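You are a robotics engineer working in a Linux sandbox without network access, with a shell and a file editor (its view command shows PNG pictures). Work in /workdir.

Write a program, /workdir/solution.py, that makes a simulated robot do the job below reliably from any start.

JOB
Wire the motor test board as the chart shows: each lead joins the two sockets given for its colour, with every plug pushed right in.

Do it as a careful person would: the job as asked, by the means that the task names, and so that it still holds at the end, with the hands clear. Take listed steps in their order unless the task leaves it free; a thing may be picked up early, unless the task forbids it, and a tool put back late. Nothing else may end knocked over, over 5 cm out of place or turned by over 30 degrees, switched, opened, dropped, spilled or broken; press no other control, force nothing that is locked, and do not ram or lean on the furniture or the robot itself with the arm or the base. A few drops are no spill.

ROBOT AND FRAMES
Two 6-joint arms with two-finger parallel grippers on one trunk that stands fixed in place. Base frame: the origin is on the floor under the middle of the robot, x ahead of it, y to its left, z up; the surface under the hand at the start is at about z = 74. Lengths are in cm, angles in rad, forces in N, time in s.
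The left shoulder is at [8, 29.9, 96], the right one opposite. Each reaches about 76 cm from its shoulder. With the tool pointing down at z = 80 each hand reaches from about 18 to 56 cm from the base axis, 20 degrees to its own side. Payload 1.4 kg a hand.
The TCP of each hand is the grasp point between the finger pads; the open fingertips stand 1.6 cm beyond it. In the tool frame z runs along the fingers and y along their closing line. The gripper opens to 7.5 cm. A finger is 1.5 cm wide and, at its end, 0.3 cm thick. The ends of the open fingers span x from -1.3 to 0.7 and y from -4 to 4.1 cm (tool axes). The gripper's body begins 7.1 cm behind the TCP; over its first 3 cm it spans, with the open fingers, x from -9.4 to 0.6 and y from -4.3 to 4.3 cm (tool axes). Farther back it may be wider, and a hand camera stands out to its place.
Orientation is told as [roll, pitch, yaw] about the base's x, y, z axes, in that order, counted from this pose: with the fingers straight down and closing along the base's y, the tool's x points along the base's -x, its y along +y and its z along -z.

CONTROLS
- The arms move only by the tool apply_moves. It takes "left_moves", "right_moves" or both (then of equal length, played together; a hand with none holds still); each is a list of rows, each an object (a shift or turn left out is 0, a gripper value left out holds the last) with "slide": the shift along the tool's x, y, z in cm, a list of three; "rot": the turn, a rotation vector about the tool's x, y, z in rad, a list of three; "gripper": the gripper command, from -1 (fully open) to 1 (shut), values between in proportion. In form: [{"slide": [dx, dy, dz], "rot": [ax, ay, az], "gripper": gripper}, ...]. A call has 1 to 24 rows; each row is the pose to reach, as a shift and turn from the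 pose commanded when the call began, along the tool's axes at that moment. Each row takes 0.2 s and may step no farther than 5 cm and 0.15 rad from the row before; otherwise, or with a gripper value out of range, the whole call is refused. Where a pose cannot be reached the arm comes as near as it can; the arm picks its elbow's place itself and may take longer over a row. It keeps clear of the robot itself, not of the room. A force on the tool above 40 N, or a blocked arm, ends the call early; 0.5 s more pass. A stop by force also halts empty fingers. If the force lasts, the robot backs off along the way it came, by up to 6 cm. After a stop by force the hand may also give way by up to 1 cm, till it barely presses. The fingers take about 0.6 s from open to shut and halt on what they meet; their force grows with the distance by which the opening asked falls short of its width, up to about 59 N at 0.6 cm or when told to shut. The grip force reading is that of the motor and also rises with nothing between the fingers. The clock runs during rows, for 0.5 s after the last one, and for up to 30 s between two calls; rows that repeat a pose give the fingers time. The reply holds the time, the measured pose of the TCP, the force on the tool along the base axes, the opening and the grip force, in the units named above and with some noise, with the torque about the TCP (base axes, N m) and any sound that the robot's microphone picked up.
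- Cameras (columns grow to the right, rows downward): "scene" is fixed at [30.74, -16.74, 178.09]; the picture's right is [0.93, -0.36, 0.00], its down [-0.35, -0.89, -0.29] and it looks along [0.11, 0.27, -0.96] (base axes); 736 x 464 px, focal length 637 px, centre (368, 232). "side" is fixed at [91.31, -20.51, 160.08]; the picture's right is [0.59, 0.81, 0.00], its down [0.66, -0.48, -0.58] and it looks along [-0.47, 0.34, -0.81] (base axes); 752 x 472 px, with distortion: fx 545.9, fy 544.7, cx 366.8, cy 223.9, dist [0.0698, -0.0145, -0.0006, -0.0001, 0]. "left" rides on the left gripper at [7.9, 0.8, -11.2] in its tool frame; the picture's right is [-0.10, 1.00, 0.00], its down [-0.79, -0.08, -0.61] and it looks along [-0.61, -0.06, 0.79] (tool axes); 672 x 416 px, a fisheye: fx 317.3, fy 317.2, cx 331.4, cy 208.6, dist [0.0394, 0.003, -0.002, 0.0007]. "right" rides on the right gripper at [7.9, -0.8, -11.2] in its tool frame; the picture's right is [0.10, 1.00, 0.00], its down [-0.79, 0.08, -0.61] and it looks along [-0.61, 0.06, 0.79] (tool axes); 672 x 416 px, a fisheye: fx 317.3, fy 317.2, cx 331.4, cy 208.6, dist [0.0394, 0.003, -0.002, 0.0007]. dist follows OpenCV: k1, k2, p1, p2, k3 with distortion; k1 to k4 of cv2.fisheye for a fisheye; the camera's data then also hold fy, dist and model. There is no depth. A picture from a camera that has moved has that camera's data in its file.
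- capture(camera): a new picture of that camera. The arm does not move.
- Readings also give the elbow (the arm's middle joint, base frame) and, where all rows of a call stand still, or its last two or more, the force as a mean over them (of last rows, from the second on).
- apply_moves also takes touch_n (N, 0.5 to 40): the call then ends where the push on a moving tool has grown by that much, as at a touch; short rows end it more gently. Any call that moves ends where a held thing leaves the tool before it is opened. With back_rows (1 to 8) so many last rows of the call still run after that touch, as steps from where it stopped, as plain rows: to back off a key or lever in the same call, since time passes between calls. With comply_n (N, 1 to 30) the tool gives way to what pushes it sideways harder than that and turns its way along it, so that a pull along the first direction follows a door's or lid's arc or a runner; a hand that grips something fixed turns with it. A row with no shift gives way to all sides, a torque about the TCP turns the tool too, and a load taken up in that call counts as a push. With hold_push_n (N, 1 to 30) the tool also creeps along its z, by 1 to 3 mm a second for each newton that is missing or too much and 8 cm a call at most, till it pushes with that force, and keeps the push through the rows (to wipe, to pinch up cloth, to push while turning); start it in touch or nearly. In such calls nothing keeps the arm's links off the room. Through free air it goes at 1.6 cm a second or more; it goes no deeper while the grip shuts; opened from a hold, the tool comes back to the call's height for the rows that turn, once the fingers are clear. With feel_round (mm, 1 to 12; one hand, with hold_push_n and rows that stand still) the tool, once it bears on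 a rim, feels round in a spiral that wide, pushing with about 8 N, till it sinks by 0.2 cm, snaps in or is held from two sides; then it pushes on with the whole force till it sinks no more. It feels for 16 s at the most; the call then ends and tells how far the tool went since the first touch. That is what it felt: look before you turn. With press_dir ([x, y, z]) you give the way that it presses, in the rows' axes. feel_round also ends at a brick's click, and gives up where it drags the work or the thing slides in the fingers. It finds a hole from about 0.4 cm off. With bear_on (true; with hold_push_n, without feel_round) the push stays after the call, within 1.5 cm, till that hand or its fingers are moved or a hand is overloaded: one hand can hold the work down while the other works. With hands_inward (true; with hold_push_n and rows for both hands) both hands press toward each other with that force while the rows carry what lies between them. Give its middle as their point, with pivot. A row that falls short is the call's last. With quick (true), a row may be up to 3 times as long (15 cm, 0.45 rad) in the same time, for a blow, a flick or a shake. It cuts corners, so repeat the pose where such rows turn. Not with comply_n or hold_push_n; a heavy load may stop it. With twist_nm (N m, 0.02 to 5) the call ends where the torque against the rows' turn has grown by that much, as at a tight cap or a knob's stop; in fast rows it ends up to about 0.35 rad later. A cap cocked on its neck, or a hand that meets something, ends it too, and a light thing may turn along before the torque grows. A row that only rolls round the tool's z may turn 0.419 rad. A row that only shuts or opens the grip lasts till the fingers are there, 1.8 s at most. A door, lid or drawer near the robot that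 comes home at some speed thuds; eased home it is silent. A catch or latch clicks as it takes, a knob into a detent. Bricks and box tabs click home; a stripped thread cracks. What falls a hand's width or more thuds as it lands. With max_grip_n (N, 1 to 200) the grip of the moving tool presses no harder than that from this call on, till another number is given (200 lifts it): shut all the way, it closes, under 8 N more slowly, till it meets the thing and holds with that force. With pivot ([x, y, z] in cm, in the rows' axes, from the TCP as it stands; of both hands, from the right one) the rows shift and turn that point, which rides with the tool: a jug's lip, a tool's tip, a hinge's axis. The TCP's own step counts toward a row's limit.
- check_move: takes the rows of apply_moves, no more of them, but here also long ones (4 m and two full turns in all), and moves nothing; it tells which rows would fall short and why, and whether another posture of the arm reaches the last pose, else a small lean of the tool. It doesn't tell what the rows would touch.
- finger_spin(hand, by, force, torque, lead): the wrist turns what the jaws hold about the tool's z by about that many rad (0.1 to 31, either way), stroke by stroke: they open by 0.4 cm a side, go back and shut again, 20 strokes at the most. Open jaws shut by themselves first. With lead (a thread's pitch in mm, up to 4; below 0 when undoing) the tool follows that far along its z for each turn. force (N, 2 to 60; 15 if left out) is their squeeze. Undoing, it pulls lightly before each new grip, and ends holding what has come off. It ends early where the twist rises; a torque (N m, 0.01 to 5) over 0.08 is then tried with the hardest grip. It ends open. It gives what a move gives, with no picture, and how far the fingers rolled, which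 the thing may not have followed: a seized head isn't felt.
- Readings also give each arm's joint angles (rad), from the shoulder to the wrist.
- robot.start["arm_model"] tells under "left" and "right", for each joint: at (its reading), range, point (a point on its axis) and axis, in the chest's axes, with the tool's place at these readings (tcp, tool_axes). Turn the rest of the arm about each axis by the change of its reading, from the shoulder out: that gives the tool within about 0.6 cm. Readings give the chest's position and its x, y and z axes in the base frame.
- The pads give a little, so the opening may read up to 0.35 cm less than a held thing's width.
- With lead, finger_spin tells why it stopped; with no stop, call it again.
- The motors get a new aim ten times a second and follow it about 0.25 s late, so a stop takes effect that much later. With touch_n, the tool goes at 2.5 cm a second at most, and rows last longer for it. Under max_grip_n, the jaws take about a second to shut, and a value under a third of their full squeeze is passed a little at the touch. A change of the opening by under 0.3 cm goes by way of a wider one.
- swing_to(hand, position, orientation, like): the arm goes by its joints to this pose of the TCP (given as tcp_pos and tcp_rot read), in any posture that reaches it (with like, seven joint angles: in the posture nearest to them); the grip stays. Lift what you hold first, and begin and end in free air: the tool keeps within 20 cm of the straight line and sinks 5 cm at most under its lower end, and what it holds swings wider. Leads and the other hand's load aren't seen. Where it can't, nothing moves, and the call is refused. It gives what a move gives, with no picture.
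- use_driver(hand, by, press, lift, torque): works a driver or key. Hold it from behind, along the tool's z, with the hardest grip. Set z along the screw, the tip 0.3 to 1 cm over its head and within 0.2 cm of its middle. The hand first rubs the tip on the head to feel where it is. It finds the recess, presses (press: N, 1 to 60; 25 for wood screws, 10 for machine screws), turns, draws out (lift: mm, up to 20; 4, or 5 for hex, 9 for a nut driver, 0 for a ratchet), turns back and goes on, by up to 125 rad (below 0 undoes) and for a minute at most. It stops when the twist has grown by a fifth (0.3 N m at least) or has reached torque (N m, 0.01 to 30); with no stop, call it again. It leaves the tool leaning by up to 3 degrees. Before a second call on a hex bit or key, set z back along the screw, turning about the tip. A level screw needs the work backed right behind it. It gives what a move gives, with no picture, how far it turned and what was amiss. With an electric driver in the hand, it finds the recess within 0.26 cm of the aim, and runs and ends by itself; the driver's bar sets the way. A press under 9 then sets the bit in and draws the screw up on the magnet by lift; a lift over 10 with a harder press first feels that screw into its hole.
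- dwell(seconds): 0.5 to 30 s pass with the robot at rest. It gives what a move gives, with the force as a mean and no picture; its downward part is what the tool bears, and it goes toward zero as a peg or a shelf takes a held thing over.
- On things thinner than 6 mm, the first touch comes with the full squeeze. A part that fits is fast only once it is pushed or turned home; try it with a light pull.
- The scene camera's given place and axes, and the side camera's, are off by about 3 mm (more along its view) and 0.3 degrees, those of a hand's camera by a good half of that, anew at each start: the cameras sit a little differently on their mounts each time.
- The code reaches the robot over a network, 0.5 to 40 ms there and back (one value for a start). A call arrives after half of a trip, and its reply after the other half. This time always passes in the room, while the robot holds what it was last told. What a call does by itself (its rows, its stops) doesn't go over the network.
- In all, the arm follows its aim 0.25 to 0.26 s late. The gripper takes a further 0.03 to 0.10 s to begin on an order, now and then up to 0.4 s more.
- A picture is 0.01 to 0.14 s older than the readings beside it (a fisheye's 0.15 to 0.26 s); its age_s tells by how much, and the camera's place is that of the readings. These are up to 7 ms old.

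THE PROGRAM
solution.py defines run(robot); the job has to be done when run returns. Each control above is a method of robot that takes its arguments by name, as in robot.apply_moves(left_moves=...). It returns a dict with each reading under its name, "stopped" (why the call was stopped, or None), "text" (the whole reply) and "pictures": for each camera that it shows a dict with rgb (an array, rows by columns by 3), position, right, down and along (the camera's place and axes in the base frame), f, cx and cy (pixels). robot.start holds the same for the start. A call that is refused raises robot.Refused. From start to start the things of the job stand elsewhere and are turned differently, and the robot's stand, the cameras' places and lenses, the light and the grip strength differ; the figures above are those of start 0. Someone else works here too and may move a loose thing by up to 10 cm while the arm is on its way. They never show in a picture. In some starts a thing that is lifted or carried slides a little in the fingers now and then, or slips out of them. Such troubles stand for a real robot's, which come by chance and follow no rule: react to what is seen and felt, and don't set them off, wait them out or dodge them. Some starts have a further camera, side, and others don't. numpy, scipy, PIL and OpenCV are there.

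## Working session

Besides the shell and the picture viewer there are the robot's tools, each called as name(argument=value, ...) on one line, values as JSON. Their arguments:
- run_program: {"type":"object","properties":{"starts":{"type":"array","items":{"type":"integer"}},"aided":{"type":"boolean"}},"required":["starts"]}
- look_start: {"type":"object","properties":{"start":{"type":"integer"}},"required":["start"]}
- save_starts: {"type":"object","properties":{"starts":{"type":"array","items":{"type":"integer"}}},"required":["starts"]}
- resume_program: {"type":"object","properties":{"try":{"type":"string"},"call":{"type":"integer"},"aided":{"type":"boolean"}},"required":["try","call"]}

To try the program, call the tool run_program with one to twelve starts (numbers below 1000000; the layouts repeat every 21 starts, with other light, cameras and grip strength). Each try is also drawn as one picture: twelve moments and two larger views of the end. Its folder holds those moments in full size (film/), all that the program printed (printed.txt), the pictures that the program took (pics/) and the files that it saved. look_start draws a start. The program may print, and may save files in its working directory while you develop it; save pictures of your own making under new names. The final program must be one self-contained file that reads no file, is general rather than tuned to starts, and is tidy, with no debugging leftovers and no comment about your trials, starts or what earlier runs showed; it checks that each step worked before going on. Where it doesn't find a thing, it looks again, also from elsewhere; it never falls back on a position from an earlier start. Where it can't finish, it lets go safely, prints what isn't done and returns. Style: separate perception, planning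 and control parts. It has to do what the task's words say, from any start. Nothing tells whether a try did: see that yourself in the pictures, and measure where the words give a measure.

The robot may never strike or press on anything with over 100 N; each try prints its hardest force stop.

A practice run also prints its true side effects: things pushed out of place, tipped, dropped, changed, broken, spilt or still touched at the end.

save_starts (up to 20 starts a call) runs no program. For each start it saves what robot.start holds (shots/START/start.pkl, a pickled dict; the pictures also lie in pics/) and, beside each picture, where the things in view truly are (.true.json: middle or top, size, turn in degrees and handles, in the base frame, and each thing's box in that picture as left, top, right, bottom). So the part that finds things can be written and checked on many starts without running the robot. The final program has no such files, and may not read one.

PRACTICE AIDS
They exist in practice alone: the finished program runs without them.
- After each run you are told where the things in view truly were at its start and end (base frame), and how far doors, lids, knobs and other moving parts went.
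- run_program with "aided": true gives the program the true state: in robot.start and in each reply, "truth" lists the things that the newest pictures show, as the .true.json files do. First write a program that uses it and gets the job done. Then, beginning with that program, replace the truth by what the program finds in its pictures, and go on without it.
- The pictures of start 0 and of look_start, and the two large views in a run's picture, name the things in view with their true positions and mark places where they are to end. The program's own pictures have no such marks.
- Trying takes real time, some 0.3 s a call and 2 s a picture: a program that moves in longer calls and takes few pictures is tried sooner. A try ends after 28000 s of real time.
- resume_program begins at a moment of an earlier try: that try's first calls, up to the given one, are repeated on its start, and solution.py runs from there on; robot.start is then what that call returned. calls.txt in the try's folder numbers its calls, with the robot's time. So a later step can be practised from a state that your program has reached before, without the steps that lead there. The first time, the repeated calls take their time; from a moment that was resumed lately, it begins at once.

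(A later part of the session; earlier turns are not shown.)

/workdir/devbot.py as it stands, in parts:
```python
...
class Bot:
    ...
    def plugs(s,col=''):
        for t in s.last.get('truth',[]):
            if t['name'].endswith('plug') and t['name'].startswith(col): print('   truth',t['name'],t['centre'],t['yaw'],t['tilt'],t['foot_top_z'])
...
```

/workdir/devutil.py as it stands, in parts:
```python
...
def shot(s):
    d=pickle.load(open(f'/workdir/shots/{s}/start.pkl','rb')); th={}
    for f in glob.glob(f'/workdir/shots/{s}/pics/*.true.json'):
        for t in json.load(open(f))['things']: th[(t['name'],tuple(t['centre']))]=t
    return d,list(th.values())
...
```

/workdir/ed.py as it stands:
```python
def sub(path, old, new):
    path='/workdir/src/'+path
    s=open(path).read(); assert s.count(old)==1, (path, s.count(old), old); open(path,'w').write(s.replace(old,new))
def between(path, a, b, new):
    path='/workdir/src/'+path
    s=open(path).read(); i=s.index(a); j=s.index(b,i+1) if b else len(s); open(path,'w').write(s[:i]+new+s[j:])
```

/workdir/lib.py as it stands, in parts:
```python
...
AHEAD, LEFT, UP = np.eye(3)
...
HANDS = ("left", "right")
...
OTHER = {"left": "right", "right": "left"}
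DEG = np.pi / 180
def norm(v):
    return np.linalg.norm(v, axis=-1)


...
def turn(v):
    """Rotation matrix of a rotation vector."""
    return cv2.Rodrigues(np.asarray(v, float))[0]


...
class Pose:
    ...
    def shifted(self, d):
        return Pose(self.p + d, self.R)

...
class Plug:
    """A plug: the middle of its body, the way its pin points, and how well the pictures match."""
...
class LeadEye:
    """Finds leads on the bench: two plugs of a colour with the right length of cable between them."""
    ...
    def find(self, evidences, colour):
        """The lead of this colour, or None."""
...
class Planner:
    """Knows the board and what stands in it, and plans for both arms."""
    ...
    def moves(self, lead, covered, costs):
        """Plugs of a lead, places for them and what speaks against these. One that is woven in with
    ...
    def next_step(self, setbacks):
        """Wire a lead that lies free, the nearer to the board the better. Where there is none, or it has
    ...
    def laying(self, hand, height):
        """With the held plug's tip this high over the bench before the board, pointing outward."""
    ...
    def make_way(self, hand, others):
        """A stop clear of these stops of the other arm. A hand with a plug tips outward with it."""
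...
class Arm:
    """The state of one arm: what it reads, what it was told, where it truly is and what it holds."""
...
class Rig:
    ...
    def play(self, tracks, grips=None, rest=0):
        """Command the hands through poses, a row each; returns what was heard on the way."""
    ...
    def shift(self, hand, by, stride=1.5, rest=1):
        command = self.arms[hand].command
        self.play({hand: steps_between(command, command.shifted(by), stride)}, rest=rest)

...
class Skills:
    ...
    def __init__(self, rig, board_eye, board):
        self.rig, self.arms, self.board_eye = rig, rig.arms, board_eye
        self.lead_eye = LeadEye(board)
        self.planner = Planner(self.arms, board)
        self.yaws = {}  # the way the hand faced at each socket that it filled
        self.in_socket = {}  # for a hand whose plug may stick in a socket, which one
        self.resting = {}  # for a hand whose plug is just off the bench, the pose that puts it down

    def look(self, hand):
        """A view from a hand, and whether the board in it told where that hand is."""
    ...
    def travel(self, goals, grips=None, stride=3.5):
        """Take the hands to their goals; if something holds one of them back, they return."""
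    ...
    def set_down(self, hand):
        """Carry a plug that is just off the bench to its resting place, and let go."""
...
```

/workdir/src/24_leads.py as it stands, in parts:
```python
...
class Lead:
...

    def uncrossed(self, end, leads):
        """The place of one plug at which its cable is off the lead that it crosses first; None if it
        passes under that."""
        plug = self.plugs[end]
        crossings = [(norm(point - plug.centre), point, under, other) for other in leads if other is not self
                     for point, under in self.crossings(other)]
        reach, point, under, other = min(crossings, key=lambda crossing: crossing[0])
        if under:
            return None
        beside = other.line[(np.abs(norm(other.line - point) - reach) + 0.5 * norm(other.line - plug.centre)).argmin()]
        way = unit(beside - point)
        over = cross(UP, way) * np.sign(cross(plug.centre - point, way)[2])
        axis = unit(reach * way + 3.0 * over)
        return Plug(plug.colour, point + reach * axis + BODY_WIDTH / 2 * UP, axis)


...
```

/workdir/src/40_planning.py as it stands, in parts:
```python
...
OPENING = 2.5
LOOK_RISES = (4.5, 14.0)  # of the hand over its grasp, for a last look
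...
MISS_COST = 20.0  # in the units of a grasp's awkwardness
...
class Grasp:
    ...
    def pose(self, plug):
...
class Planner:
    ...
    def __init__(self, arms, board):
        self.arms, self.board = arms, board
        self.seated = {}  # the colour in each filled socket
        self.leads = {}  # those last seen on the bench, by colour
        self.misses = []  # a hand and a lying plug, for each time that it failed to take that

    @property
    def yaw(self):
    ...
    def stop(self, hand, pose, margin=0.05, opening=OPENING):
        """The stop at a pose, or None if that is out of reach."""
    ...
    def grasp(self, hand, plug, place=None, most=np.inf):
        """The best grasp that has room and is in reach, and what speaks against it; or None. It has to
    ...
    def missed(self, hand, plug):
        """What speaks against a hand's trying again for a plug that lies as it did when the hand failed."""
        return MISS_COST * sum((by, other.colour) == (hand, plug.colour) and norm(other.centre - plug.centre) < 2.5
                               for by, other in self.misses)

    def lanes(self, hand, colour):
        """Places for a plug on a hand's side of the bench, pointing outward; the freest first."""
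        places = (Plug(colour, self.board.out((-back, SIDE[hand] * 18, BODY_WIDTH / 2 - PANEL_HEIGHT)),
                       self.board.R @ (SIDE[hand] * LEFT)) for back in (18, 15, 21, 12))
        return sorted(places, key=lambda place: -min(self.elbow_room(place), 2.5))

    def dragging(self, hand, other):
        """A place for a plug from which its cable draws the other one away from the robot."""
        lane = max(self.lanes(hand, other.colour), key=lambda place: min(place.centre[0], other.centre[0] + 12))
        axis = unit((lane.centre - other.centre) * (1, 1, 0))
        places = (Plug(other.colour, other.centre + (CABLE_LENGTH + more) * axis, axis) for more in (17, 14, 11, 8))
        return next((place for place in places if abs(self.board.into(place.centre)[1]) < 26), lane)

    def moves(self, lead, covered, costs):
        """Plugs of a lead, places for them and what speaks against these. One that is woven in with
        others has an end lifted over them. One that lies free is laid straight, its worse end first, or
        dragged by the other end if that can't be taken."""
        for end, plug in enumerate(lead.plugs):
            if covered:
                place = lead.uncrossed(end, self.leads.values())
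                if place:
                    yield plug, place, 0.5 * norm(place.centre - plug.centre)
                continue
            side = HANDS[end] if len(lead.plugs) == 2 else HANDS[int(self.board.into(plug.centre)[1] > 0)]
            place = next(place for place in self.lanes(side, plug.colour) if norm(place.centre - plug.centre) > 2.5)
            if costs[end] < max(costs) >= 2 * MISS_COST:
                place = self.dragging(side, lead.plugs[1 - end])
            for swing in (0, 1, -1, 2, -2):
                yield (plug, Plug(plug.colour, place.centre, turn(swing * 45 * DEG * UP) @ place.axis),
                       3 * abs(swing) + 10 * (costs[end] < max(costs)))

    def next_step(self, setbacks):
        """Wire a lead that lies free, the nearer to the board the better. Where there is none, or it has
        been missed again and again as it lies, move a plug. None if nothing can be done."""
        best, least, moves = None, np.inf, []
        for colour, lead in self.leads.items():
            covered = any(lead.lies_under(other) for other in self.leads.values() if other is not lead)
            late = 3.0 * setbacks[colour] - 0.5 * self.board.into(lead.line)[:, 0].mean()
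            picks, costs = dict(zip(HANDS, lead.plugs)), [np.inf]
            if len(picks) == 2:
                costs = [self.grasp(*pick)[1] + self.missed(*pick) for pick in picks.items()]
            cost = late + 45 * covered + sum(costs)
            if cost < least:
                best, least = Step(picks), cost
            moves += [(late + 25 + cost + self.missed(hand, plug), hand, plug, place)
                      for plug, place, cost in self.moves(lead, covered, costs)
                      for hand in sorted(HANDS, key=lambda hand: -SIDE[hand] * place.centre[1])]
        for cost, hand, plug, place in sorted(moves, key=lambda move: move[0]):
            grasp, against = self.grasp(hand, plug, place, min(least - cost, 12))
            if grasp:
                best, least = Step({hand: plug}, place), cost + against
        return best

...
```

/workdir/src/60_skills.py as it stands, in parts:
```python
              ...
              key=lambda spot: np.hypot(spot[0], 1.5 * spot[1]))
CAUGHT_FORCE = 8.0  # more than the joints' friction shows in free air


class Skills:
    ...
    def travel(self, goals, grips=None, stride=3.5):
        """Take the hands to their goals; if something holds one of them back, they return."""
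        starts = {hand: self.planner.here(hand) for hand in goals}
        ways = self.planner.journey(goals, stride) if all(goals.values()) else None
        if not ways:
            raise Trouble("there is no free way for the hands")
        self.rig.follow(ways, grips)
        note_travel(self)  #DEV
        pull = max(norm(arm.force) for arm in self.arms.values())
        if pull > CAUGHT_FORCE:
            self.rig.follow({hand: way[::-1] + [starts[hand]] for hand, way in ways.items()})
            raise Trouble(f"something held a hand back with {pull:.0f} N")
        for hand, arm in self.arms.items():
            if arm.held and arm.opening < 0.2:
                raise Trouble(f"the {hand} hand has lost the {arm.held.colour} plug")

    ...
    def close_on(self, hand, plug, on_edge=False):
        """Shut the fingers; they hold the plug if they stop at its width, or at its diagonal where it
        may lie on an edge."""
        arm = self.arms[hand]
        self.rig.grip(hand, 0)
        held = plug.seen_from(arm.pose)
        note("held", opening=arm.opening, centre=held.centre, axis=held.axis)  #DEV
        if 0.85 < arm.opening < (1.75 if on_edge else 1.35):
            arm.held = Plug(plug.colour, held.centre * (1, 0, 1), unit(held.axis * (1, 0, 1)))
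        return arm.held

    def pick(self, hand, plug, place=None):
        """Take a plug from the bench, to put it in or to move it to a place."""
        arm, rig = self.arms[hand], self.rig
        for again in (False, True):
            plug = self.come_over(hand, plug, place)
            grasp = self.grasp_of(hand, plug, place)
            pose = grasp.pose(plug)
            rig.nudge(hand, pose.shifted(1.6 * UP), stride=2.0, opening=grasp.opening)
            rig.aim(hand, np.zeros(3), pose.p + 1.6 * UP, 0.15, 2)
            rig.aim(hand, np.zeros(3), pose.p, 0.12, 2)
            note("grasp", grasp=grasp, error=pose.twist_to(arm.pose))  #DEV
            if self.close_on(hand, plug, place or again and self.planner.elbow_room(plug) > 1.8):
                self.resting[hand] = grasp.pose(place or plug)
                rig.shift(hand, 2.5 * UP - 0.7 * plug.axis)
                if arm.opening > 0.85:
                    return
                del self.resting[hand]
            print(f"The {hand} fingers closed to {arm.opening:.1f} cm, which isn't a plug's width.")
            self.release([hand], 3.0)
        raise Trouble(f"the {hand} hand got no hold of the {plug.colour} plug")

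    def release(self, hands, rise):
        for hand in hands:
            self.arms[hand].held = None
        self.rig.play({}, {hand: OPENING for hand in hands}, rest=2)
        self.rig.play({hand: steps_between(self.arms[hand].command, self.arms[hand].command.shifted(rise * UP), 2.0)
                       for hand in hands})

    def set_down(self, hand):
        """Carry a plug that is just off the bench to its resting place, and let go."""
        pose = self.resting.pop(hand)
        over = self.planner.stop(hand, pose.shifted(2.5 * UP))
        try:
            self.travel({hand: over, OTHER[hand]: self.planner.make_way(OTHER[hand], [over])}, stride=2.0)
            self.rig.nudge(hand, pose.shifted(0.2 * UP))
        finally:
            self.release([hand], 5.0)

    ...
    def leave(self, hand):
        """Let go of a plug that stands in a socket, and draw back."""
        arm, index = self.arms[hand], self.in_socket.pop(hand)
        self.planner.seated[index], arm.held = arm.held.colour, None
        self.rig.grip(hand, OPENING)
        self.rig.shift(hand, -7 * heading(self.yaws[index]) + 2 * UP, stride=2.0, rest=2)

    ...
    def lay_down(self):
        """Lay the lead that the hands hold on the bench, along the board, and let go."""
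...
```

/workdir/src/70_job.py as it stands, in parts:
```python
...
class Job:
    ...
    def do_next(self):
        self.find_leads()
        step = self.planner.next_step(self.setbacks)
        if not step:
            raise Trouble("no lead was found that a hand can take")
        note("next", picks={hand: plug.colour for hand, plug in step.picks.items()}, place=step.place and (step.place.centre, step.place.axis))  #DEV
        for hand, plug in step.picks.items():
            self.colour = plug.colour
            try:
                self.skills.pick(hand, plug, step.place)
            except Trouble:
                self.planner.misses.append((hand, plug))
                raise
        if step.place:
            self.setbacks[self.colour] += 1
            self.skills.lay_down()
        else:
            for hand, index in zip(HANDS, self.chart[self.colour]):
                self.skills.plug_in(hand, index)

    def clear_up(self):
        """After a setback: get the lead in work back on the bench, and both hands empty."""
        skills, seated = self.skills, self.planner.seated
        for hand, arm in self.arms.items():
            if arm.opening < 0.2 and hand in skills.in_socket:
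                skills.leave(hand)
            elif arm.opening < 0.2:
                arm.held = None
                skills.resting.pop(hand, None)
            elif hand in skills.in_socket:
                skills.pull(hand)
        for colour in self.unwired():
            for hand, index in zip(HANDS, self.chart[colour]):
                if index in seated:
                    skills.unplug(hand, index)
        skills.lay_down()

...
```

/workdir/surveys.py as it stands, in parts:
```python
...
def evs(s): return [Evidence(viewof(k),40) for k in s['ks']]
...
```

View /workdir/v/a.png

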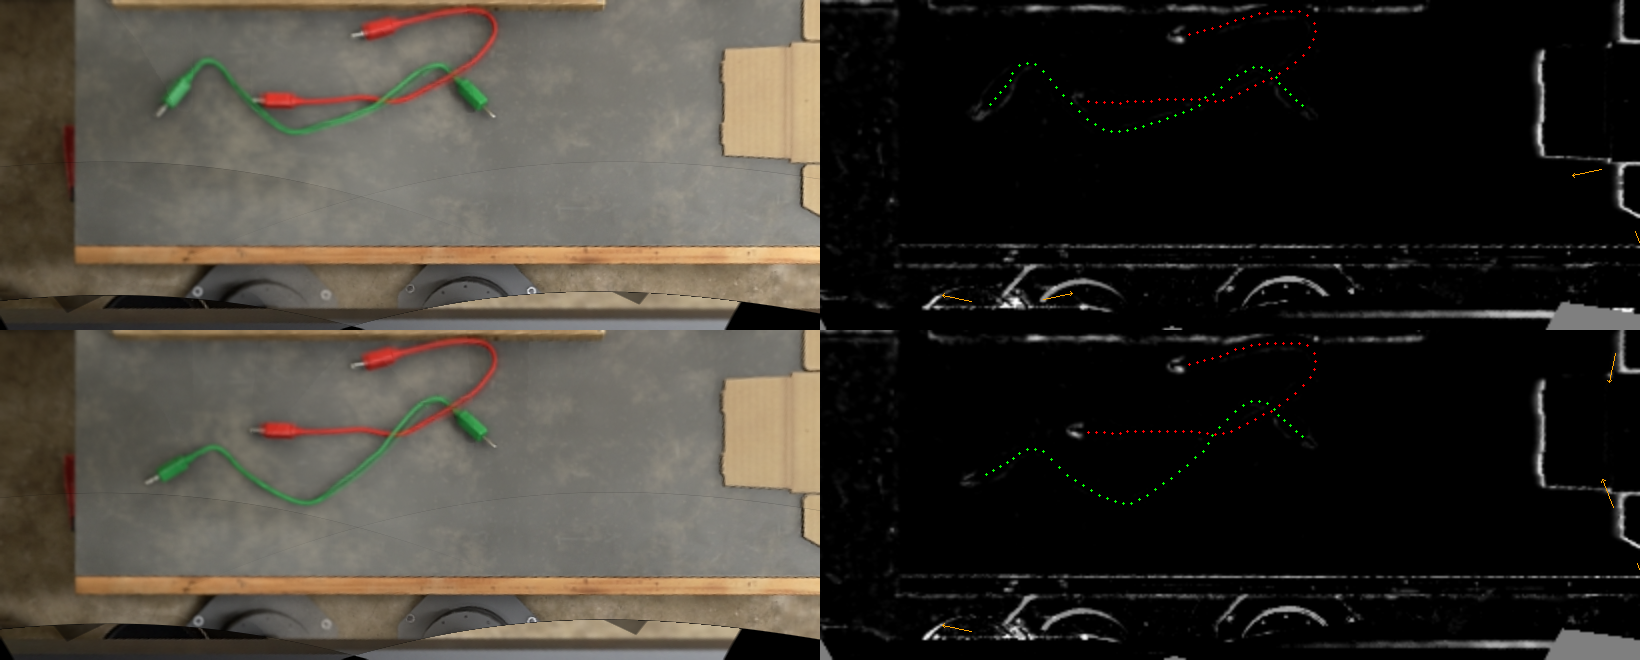

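```bash
cd /workdir; cp -r src old/src_031; python3 - <<'E'
from ed import *
sub('src/24_leads.py','''        plug = self.plugs[end]
        crossings = [(norm(point - plug.centre), point, under, other) for other in leads if other is not self
                     for point, under in self.crossings(other)]
''','''        plug = self.plugs[end]
        crossings = [(self.length_between(plug.centre, point), point, under, other) for other in leads
                     if other is not self for point, under in self.crossings(other)]
''')
sub('src/24_leads.py','''    def uncrossed(self, end, leads):''','''    def length_between(self, a, b):
        first, last = sorted(norm((self.line - point)[:, :2]).argmin() for point in (a, b))
        return norm(np.diff(self.line[first:last + 1], axis=0)).sum()

    def uncrossed(self, end, leads):''')
sub('src/40_planning.py','''        self.misses = []  # a hand and a lying plug, for each time that it failed to take that
''','''        self.misses = []  # a hand and a lying plug, for each time that it failed to take that
        self.moved = []  # each plug that was moved on the bench, as it lay before
''')
sub('src/40_planning.py','''    def lanes(self, hand, colour):''','''    def repeated(self, plug, place):
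        """What speaks against a move that begins or ends where this lead has been moved from before."""
        return MISS_COST / 2 * sum(before.colour == plug.colour and norm(before.centre - where.centre) < 8
                                   for before in self.moved for where in (plug, place))

    def lanes(self, hand, colour):''')
between('src/40_planning.py','''            side = HANDS[end] if len(lead.plugs) == 2''','''    def next_step''','''            for side in HANDS[end:end + 1] if len(lead.plugs) == 2 else HANDS:
                place = next(lane for lane in self.lanes(side, plug.colour) if norm(lane.centre - plug.centre) > 2.5)
                if costs[end] < max(costs) >= 2 * MISS_COST:
                    place = self.dragging(side, lead.plugs[1 - end])
                for swing in (0, 1, -1, 2, -2):
                    yield (plug, Plug(plug.colour, place.centre, turn(swing * 45 * DEG * UP) @ place.axis),
                           3 * abs(swing) + 10 * (costs[end] < max(costs)) + 0.1 * norm(place.centre - plug.centre))

''')
sub('src/40_planning.py','''            moves += [(late + 25 + cost + self.missed(hand, plug), hand, plug, place)''','''            moves += [(late + 25 + cost + self.missed(hand, plug) + self.repeated(plug, place), hand, plug, place)''')
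sub('src/70_job.py','''            self.setbacks[self.colour] += 1
            self.skills.lay_down()''','''            self.setbacks[self.colour] += 1
            self.planner.moved += step.picks.values()
            self.skills.lay_down()''')
sub('src/70_job.py','''            if arm.opening < 0.2 and hand in skills.in_socket:
                skills.leave(hand)
            elif arm.opening < 0.2:
                arm.held = None
                skills.resting.pop(hand, None)
''','''            if arm.opening < LEAST_HOLD and hand in skills.in_socket:
                skills.leave(hand)
            elif arm.opening < LEAST_HOLD:  # the fingers may have shut on the cable
                skills.release([hand], 0.0)
''')
sub('src/60_skills.py','''CAUGHT_FORCE = 8.0  # more than the joints' friction shows in free air
''','''CAUGHT_FORCE = 8.0  # more than the joints' friction shows in free air
LEAST_HOLD = 0.85  # fingers that are shut farther than this hold no plug's body
''')
sub('src/60_skills.py','arm.held and arm.opening < 0.2:','arm.held and arm.opening < LEAST_HOLD:')
sub('src/60_skills.py','if 0.85 < arm.opening <','if LEAST_HOLD < arm.opening <')
sub('src/60_skills.py','''                self.resting[hand] = grasp.pose(place or plug)
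                rig.shift(hand, 2.5 * UP - 0.7 * plug.axis)
                if arm.opening > 0.85:
                    return
                del self.resting[hand]
''','''                self.resting[hand] = grasp.pose(place or plug)
                rig.shift(hand, 2.5 * UP - 0.7 * plug.axis)
                if arm.opening > LEAST_HOLD:
                    return
''')
sub('src/60_skills.py','''        for hand in hands:
            self.arms[hand].held = None
        self.rig.play({}, {hand: OPENING for hand in hands}, rest=2)
''','''        for hand in hands:
            self.arms[hand].held = None
            self.resting.pop(hand, None)
        self.rig.play({}, {hand: OPENING for hand in hands}, rest=2)
''')
sub('src/60_skills.py','''        pose = self.resting.pop(hand)
        over = self.planner.stop(hand, pose.shifted(2.5 * UP))
''','''        pose = self.resting[hand]
        over = self.planner.stop(hand, pose.shifted(LOOK_RISES[0] * UP))
''')
E
grep -n "def lay_down" -A18 src/60_skills.py; ./nt.sh 031_start98 " push \| tip \| look \| close \| found " 200 | tail -50
```

```text
287:    def lay_down(self):
288-        """Lay the lead that the hands hold on the bench, along the board, and let go."""
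289-        planner = self.planner
290-        for hand in list(self.resting):
291-            self.set_down(hand)
292-        hands = [hand for hand in HANDS if self.arms[hand].held]
293-        if not hands:
294-            return
295-        for height in (8.0, 3.0, 0.6):
296-            goals = {hand: planner.laying(hand, height) for hand in hands}
297-            if len(hands) == 1:
298-                goals[OTHER[hands[0]]] = planner.make_way(OTHER[hands[0]], goals.values())
299-            if all(goals.values()) or height < 1:
300-                self.travel(goals, stride=2.0)
301-        self.release(hands, 6.0)
302-
303-    def let_go(self):
304-        self.rig.play({}, {hand: OPENING for hand in HANDS}, rest=2)
305-        for arm in self.arms.values():
[101 t153 r386] inhand left s=0.57 parts=[0.52 0.62] dtip=[-0.05 -0.34 -0.05] tip=[ 2.76 -0.34  2.95] pitch=30.33 tilt=0.36 truth=(array([ 0.18, -0.05, -0.07]), 2)
[124 t183 r493] SEAT 0 red truth=([54.5, 17.8, 79.1], 1)
[128 t192 r522] inhand right s=0.55 parts=[0.67 0.45] dtip=[ 0.06 -0.17  0.07] tip=[ 2.79 -0.17  2.87] pitch=30.11 tilt=1.03 truth=(array([ 0.14, -0.01, -0.02]), 2)
[152 t223 r616] SEAT 2 red truth=([54.5, 8.2, 79.1], 1)
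[152 t223 r616] checkpoint
[158 t229 r632] next picks={'left': 'blue', 'right': 'blue'} place=None
[162 t238 r640] grasp grasp=[30  0  0] error=[-0.04 -0.04  0.04 -0.   -0.01 -0.  ]
[163 t240 r642] held opening=1.12 centre=[0.09 0.08 1.36] axis=[ 0.86 -0.    0.5 ]
[168 t248 r658] grasp grasp=[30  0  0] error=[ 0.04 -0.01  0.04 -0.    0.    0.  ]
[169 t249 r663] held opening=1.11 centre=[0.01 0.05 1.33] axis=[0.86 0.   0.5 ]
[172 t256 r692] STAGED who=left at=[ 45.16 -12.76  87.26]
[174 t257 r694] TROUBLE what=a move ended early (staged drop left)
[174 t257 r694] checkpoint
[175 t262 r704] travel force f=[11.58 11.38]
[176 t266 r712] TROUBLE what=something held a hand back with 12 N
[176 t266 r712] checkpoint
[177 t270 r721] travel force f=[11.33 10.88]
[178 t275 r730] TROUBLE what=something held a hand back with 11 N
[178 t275 r730] checkpoint
[179 t279 r738] travel force f=[11.44 10.77]
[180 t284 r747] TROUBLE what=something held a hand back with 11 N
[180 t284 r747] checkpoint
[181 t288 r755] travel force f=[11.53 10.01]
[182 t293 r765] TROUBLE what=something held a hand back with 12 N
[182 t293 r765] checkpoint
[183 t297 r773] travel force f=[11.96 10.55]
[184 t302 r781] TROUBLE what=something held a hand back with 12 N
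[184 t302 r781] checkpoint
[185 t306 r790] travel force f=[11.73 10.96]
[186 t310 r799] TROUBLE what=something held a hand back with 12 N
[186 t310 r799] checkpoint
[187 t315 r806] travel force f=[11.61 10.74]
[188 t319 r813] TROUBLE what=something held a hand back with 12 N
[188 t319 r813] checkpoint
[189 t323 r821] travel force f=[11.27 10.06]
[190 t327 r829] TROUBLE what=something held a hand back with 11 N
[190 t327 r829] checkpoint
[191 t332 r836] travel force f=[11.69 11.73]
[192 t336 r844] TROUBLE what=something held a hand back with 12 N
[192 t336 r844] checkpoint
[193 t340 r852] travel force f=[11.19 11.43]
[194 t344 r860] TROUBLE what=something held a hand back with 11 N
[194 t344 r860] checkpoint
[195 t348 r868] travel force f=[11.28 10.  ]
[196 t353 r878] TROUBLE what=something held a hand back with 11 N
[196 t353 r878] checkpoint
[197 t357 r889] travel force f=[11.19 11.09]
[198 t361 r897] TROUBLE what=something held a hand back with 11 N
[199 t366 r905] travel force f=[10.82 10.32]
[202 t376 r919] endTraceback (most recent call last):
  File "<stdin>", line 2, in <module>
  File "/workdir/ed.py", line 3, in sub
    s=open(path).read(); assert s.count(old)==1, (path, s.count(old), old); open(path,'w').write(s.replace(old,new))
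      ~~~~^^^^^^
FileNotFoundError: [Errno 2] No such file or directory: '/workdir/src/src/24_leads.py'
```

```bash
cd /workdir; python3 - <<'E'
from ed import *
sub('24_leads.py','''        plug = self.plugs[end]
        crossings = [(norm(point - plug.centre), point, under, other) for other in leads if other is not self
                     for point, under in self.crossings(other)]
''','''        plug = self.plugs[end]
        crossings = [(self.length_between(plug.centre, point), point, under, other) for other in leads
                     if other is not self for point, under in self.crossings(other)]
''')
sub('24_leads.py','''    def uncrossed(self, end, leads):''','''    def length_between(self, a, b):
        first, last = sorted(norm((self.line - point)[:, :2]).argmin() for point in (a, b))
        return norm(np.diff(self.line[first:last + 1], axis=0)).sum()

    def uncrossed(self, end, leads):''')
sub('40_planning.py','''        self.misses = []  # a hand and a lying plug, for each time that it failed to take that
''','''        self.misses = []  # a hand and a lying plug, for each time that it failed to take that
        self.moved = []  # each plug that was moved on the bench, as it lay before
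''')
sub('40_planning.py','''    def lanes(self, hand, colour):''','''    def repeated(self, plug, place):
        """What speaks against a move that begins or ends where this lead has been moved from before."""
        return MISS_COST / 2 * sum(before.colour == plug.colour and norm(before.centre - where.centre) < 8
                                   for before in self.moved for where in (plug, place))

    def lanes(self, hand, colour):''')
between('40_planning.py','''            side = HANDS[end] if len(lead.plugs) == 2''','''    def next_step''','''            for side in HANDS[end:end + 1] if len(lead.plugs) == 2 else HANDS:
                place = next(lane for lane in self.lanes(side, plug.colour) if norm(lane.centre - plug.centre) > 2.5)
                if costs[end] < max(costs) >= 2 * MISS_COST:
                    place = self.dragging(side, lead.plugs[1 - end])
                for swing in (0, 1, -1, 2, -2):
                    yield (plug, Plug(plug.colour, place.centre, turn(swing * 45 * DEG * UP) @ place.axis),
                           3 * abs(swing) + 10 * (costs[end] < max(costs)) + 0.1 * norm(place.centre - plug.centre))

''')
sub('40_planning.py','''            moves += [(late + 25 + cost + self.missed(hand, plug), hand, plug, place)''','''            moves += [(late + 25 + cost + self.missed(hand, plug) + self.repeated(plug, place), hand, plug, place)''')
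sub('70_job.py','''            self.setbacks[self.colour] += 1
            self.skills.lay_down()''','''            self.setbacks[self.colour] += 1
            self.planner.moved += step.picks.values()
            self.skills.lay_down()''')
sub('70_job.py','''            if arm.opening < 0.2 and hand in skills.in_socket:
                skills.leave(hand)
            elif arm.opening < 0.2:
                arm.held = None
                skills.resting.pop(hand, None)
''','''            if arm.opening < LEAST_HOLD and hand in skills.in_socket:
                skills.leave(hand)
            elif arm.opening < LEAST_HOLD:  # the fingers may have shut on the cable
                skills.release([hand], 0.0)
''')
sub('60_skills.py','''CAUGHT_FORCE = 8.0  # more than the joints' friction shows in free air
''','''CAUGHT_FORCE = 8.0  # more than the joints' friction shows in free air
LEAST_HOLD = 0.85  # fingers that are shut farther than this hold no plug's body
''')
sub('60_skills.py','arm.held and arm.opening < 0.2:','arm.held and arm.opening < LEAST_HOLD:')
sub('60_skills.py','if 0.85 < arm.opening <','if LEAST_HOLD < arm.opening <')
sub('60_skills.py','''                self.resting[hand] = grasp.pose(place or plug)
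                rig.shift(hand, 2.5 * UP - 0.7 * plug.axis)
                if arm.opening > 0.85:
                    return
                del self.resting[hand]
''','''                self.resting[hand] = grasp.pose(place or plug)
                rig.shift(hand, 2.5 * UP - 0.7 * plug.axis)
                if arm.opening > LEAST_HOLD:
                    return
''')
sub('60_skills.py','''        for hand in hands:
            self.arms[hand].held = None
        self.rig.play({}, {hand: OPENING for hand in hands}, rest=2)
''','''        for hand in hands:
            self.arms[hand].held = None
            self.resting.pop(hand, None)
        self.rig.play({}, {hand: OPENING for hand in hands}, rest=2)
''')
sub('60_skills.py','''        pose = self.resting.pop(hand)
        over = self.planner.stop(hand, pose.shifted(2.5 * UP))
''','''        pose = self.resting[hand]
        over = self.planner.stop(hand, pose.shifted(LOOK_RISES[0] * UP))
''')
between('60_skills.py','    def lay_down(self):','    def let_go','''    def lay_down(self):
        """Lay the lead that the hands hold on the bench, along the board, and let go. Each time that this
        fails it is tried from higher up; in the end a lead that is caught is let go where it is."""
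        planner = self.planner
        for hand in list(self.resting):
            self.set_down(hand)
        hands = [hand for hand in HANDS if self.arms[hand].held]
        self.layings += 1
        for height in (8.0 * self.layings, 3.0, 0.6) if hands and self.layings < 4 else ():
            goals = {hand: planner.laying(hand, height) for hand in hands}
            if len(hands) == 1:
                goals[OTHER[hands[0]]] = planner.make_way(OTHER[hands[0]], goals.values())
            if all(goals.values()) or height < 1:
                self.travel(goals, stride=2.0)
        self.layings = 0
        if hands:
            self.release(hands, 6.0)

''')
sub('60_skills.py','''        self.resting = {}  # for a hand whose plug is just off the bench, the pose that puts it down
''','''        self.resting = {}  # for a hand whose plug is just off the bench, the pose that puts it down
        self.layings = 0  # how often it has been tried to lay the held lead down
''')
E
cat ed.py build.py; sed -n '/def moves/,/def laying/p' src/40_planning.py; python3 build.py; python3 - <<'E'
from surveys import *
import lib
s=S[220]; ev=evs(s); b=s['ks'][-1]['board']; eye=LeadEye(b)
st,th=shot(82%21)
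arms={h:Arm(h,st) for h in HANDS}; P=Planner(arms,b)
P.leads={c:eye.find(ev,c) for c in ('red','green')}
for c,l in P.leads.items():
    print(c,[(p.centre.round(1),q.centre.round(1),q.axis.round(2),k) for p,q,k in P.moves(l,True,[0,0])])
print(P.next_step(Counter()))
E
```

```text
def sub(path, old, new):
    path='/workdir/src/'+path
    s=open(path).read(); assert s.count(old)==1, (path, s.count(old), old); open(path,'w').write(s.replace(old,new))
def between(path, a, b, new):
    path='/workdir/src/'+path
    s=open(path).read(); i=s.index(a); j=s.index(b,i+1) if b else len(s); open(path,'w').write(s[:i]+new+s[j:])
import glob,sys,re
src=''.join(open(f).read() for f in sorted(glob.glob('/workdir/src/[0-8]*.py')))
if 'final' in sys.argv:
    src=''.join(l for l in src.splitlines(True) if '#DEV' not in l)
else:
    src+=''.join(open(f).read() for f in sorted(glob.glob('/workdir/src/9*.py')))
open('/workdir/lib.py','w').write(src)
if 'lib' not in sys.argv: open('/workdir/solution.py','w').write(src)
print(len(src.splitlines()),'lines')
    def moves(self, lead, covered, costs):
        """Plugs of a lead, places for them and what speaks against these. One that is woven in with
        others has an end lifted over them. One that lies free is laid straight, its worse end first, or
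        dragged by the other end if that can't be taken."""
        for end, plug in enumerate(lead.plugs):
            if covered:
                place = lead.uncrossed(end, self.leads.values())
                if place:
                    yield plug, place, 0.5 * norm(place.centre - plug.centre)
                continue
            for side in HANDS[end:end + 1] if len(lead.plugs) == 2 else HANDS:
                place = next(lane for lane in self.lanes(side, plug.colour) if norm(lane.centre - plug.centre) > 2.5)
                if costs[end] < max(costs) >= 2 * MISS_COST:
                    place = self.dragging(side, lead.plugs[1 - end])
                for swing in (0, 1, -1, 2, -2):
                    yield (plug, Plug(plug.colour, place.centre, turn(swing * 45 * DEG * UP) @ place.axis),
                           3 * abs(swing) + 10 * (costs[end] < max(costs)) + 0.1 * norm(place.centre - plug.centre))

    def next_step(self, setbacks):
        """Wire a lead that lies free, the nearer to the board the better. Where there is none, or it has
        been missed again and again as it lies, move a plug. None if nothing can be done."""
        best, least, moves = None, np.inf, []
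        for colour, lead in self.leads.items():
            covered = any(lead.lies_under(other) for other in self.leads.values() if other is not lead)
            late = 3.0 * setbacks[colour] - 0.5 * self.board.into(lead.line)[:, 0].mean()
            picks, costs = dict(zip(HANDS, lead.plugs)), [np.inf]
            if len(picks) == 2:
                costs = [self.grasp(*pick)[1] + self.missed(*pick) for pick in picks.items()]
            cost = late + 45 * covered + sum(costs)
            if cost < least:
                best, least = Step(picks), cost
            moves += [(late + 25 + cost + self.missed(hand, plug) + self.repeated(plug, place), hand, plug, place)
                      for plug, place, cost in self.moves(lead, covered, costs)
                      for hand in sorted(HANDS, key=lambda hand: -SIDE[hand] * place.centre[1])]
        for cost, hand, plug, place in sorted(moves, key=lambda move: move[0]):
            grasp, against = self.grasp(hand, plug, place, min(least - cost, 12))
            if grasp:
                best, least = Step({hand: plug}, place), cost + against
        return best

    def laying(self, hand, height):
2289 lines
red [(array([43.5, -1. , 74.7]), array([27.6,  7.9, 74.6]), array([-0.56,  0.83,  0.  ]), np.float64(9.078495242835793))]
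green [(array([32.6, 19.8, 74.7]), array([39.5, 24.6, 74.6]), array([0.12, 0.99, 0.  ]), np.float64(4.251802863671233))]
Step(picks={'left': Plug(colour='green', centre=array([32.559, 19.761, 74.746]), axis=array([-0.501,  0.866, -0.007]), score=0.8488448152765274)}, place=Plug(colour='green', centre=array([39.521, 24.64 , 74.6  ]), axis=array([0.12 , 0.993, 0.   ]), score=0.0))
```

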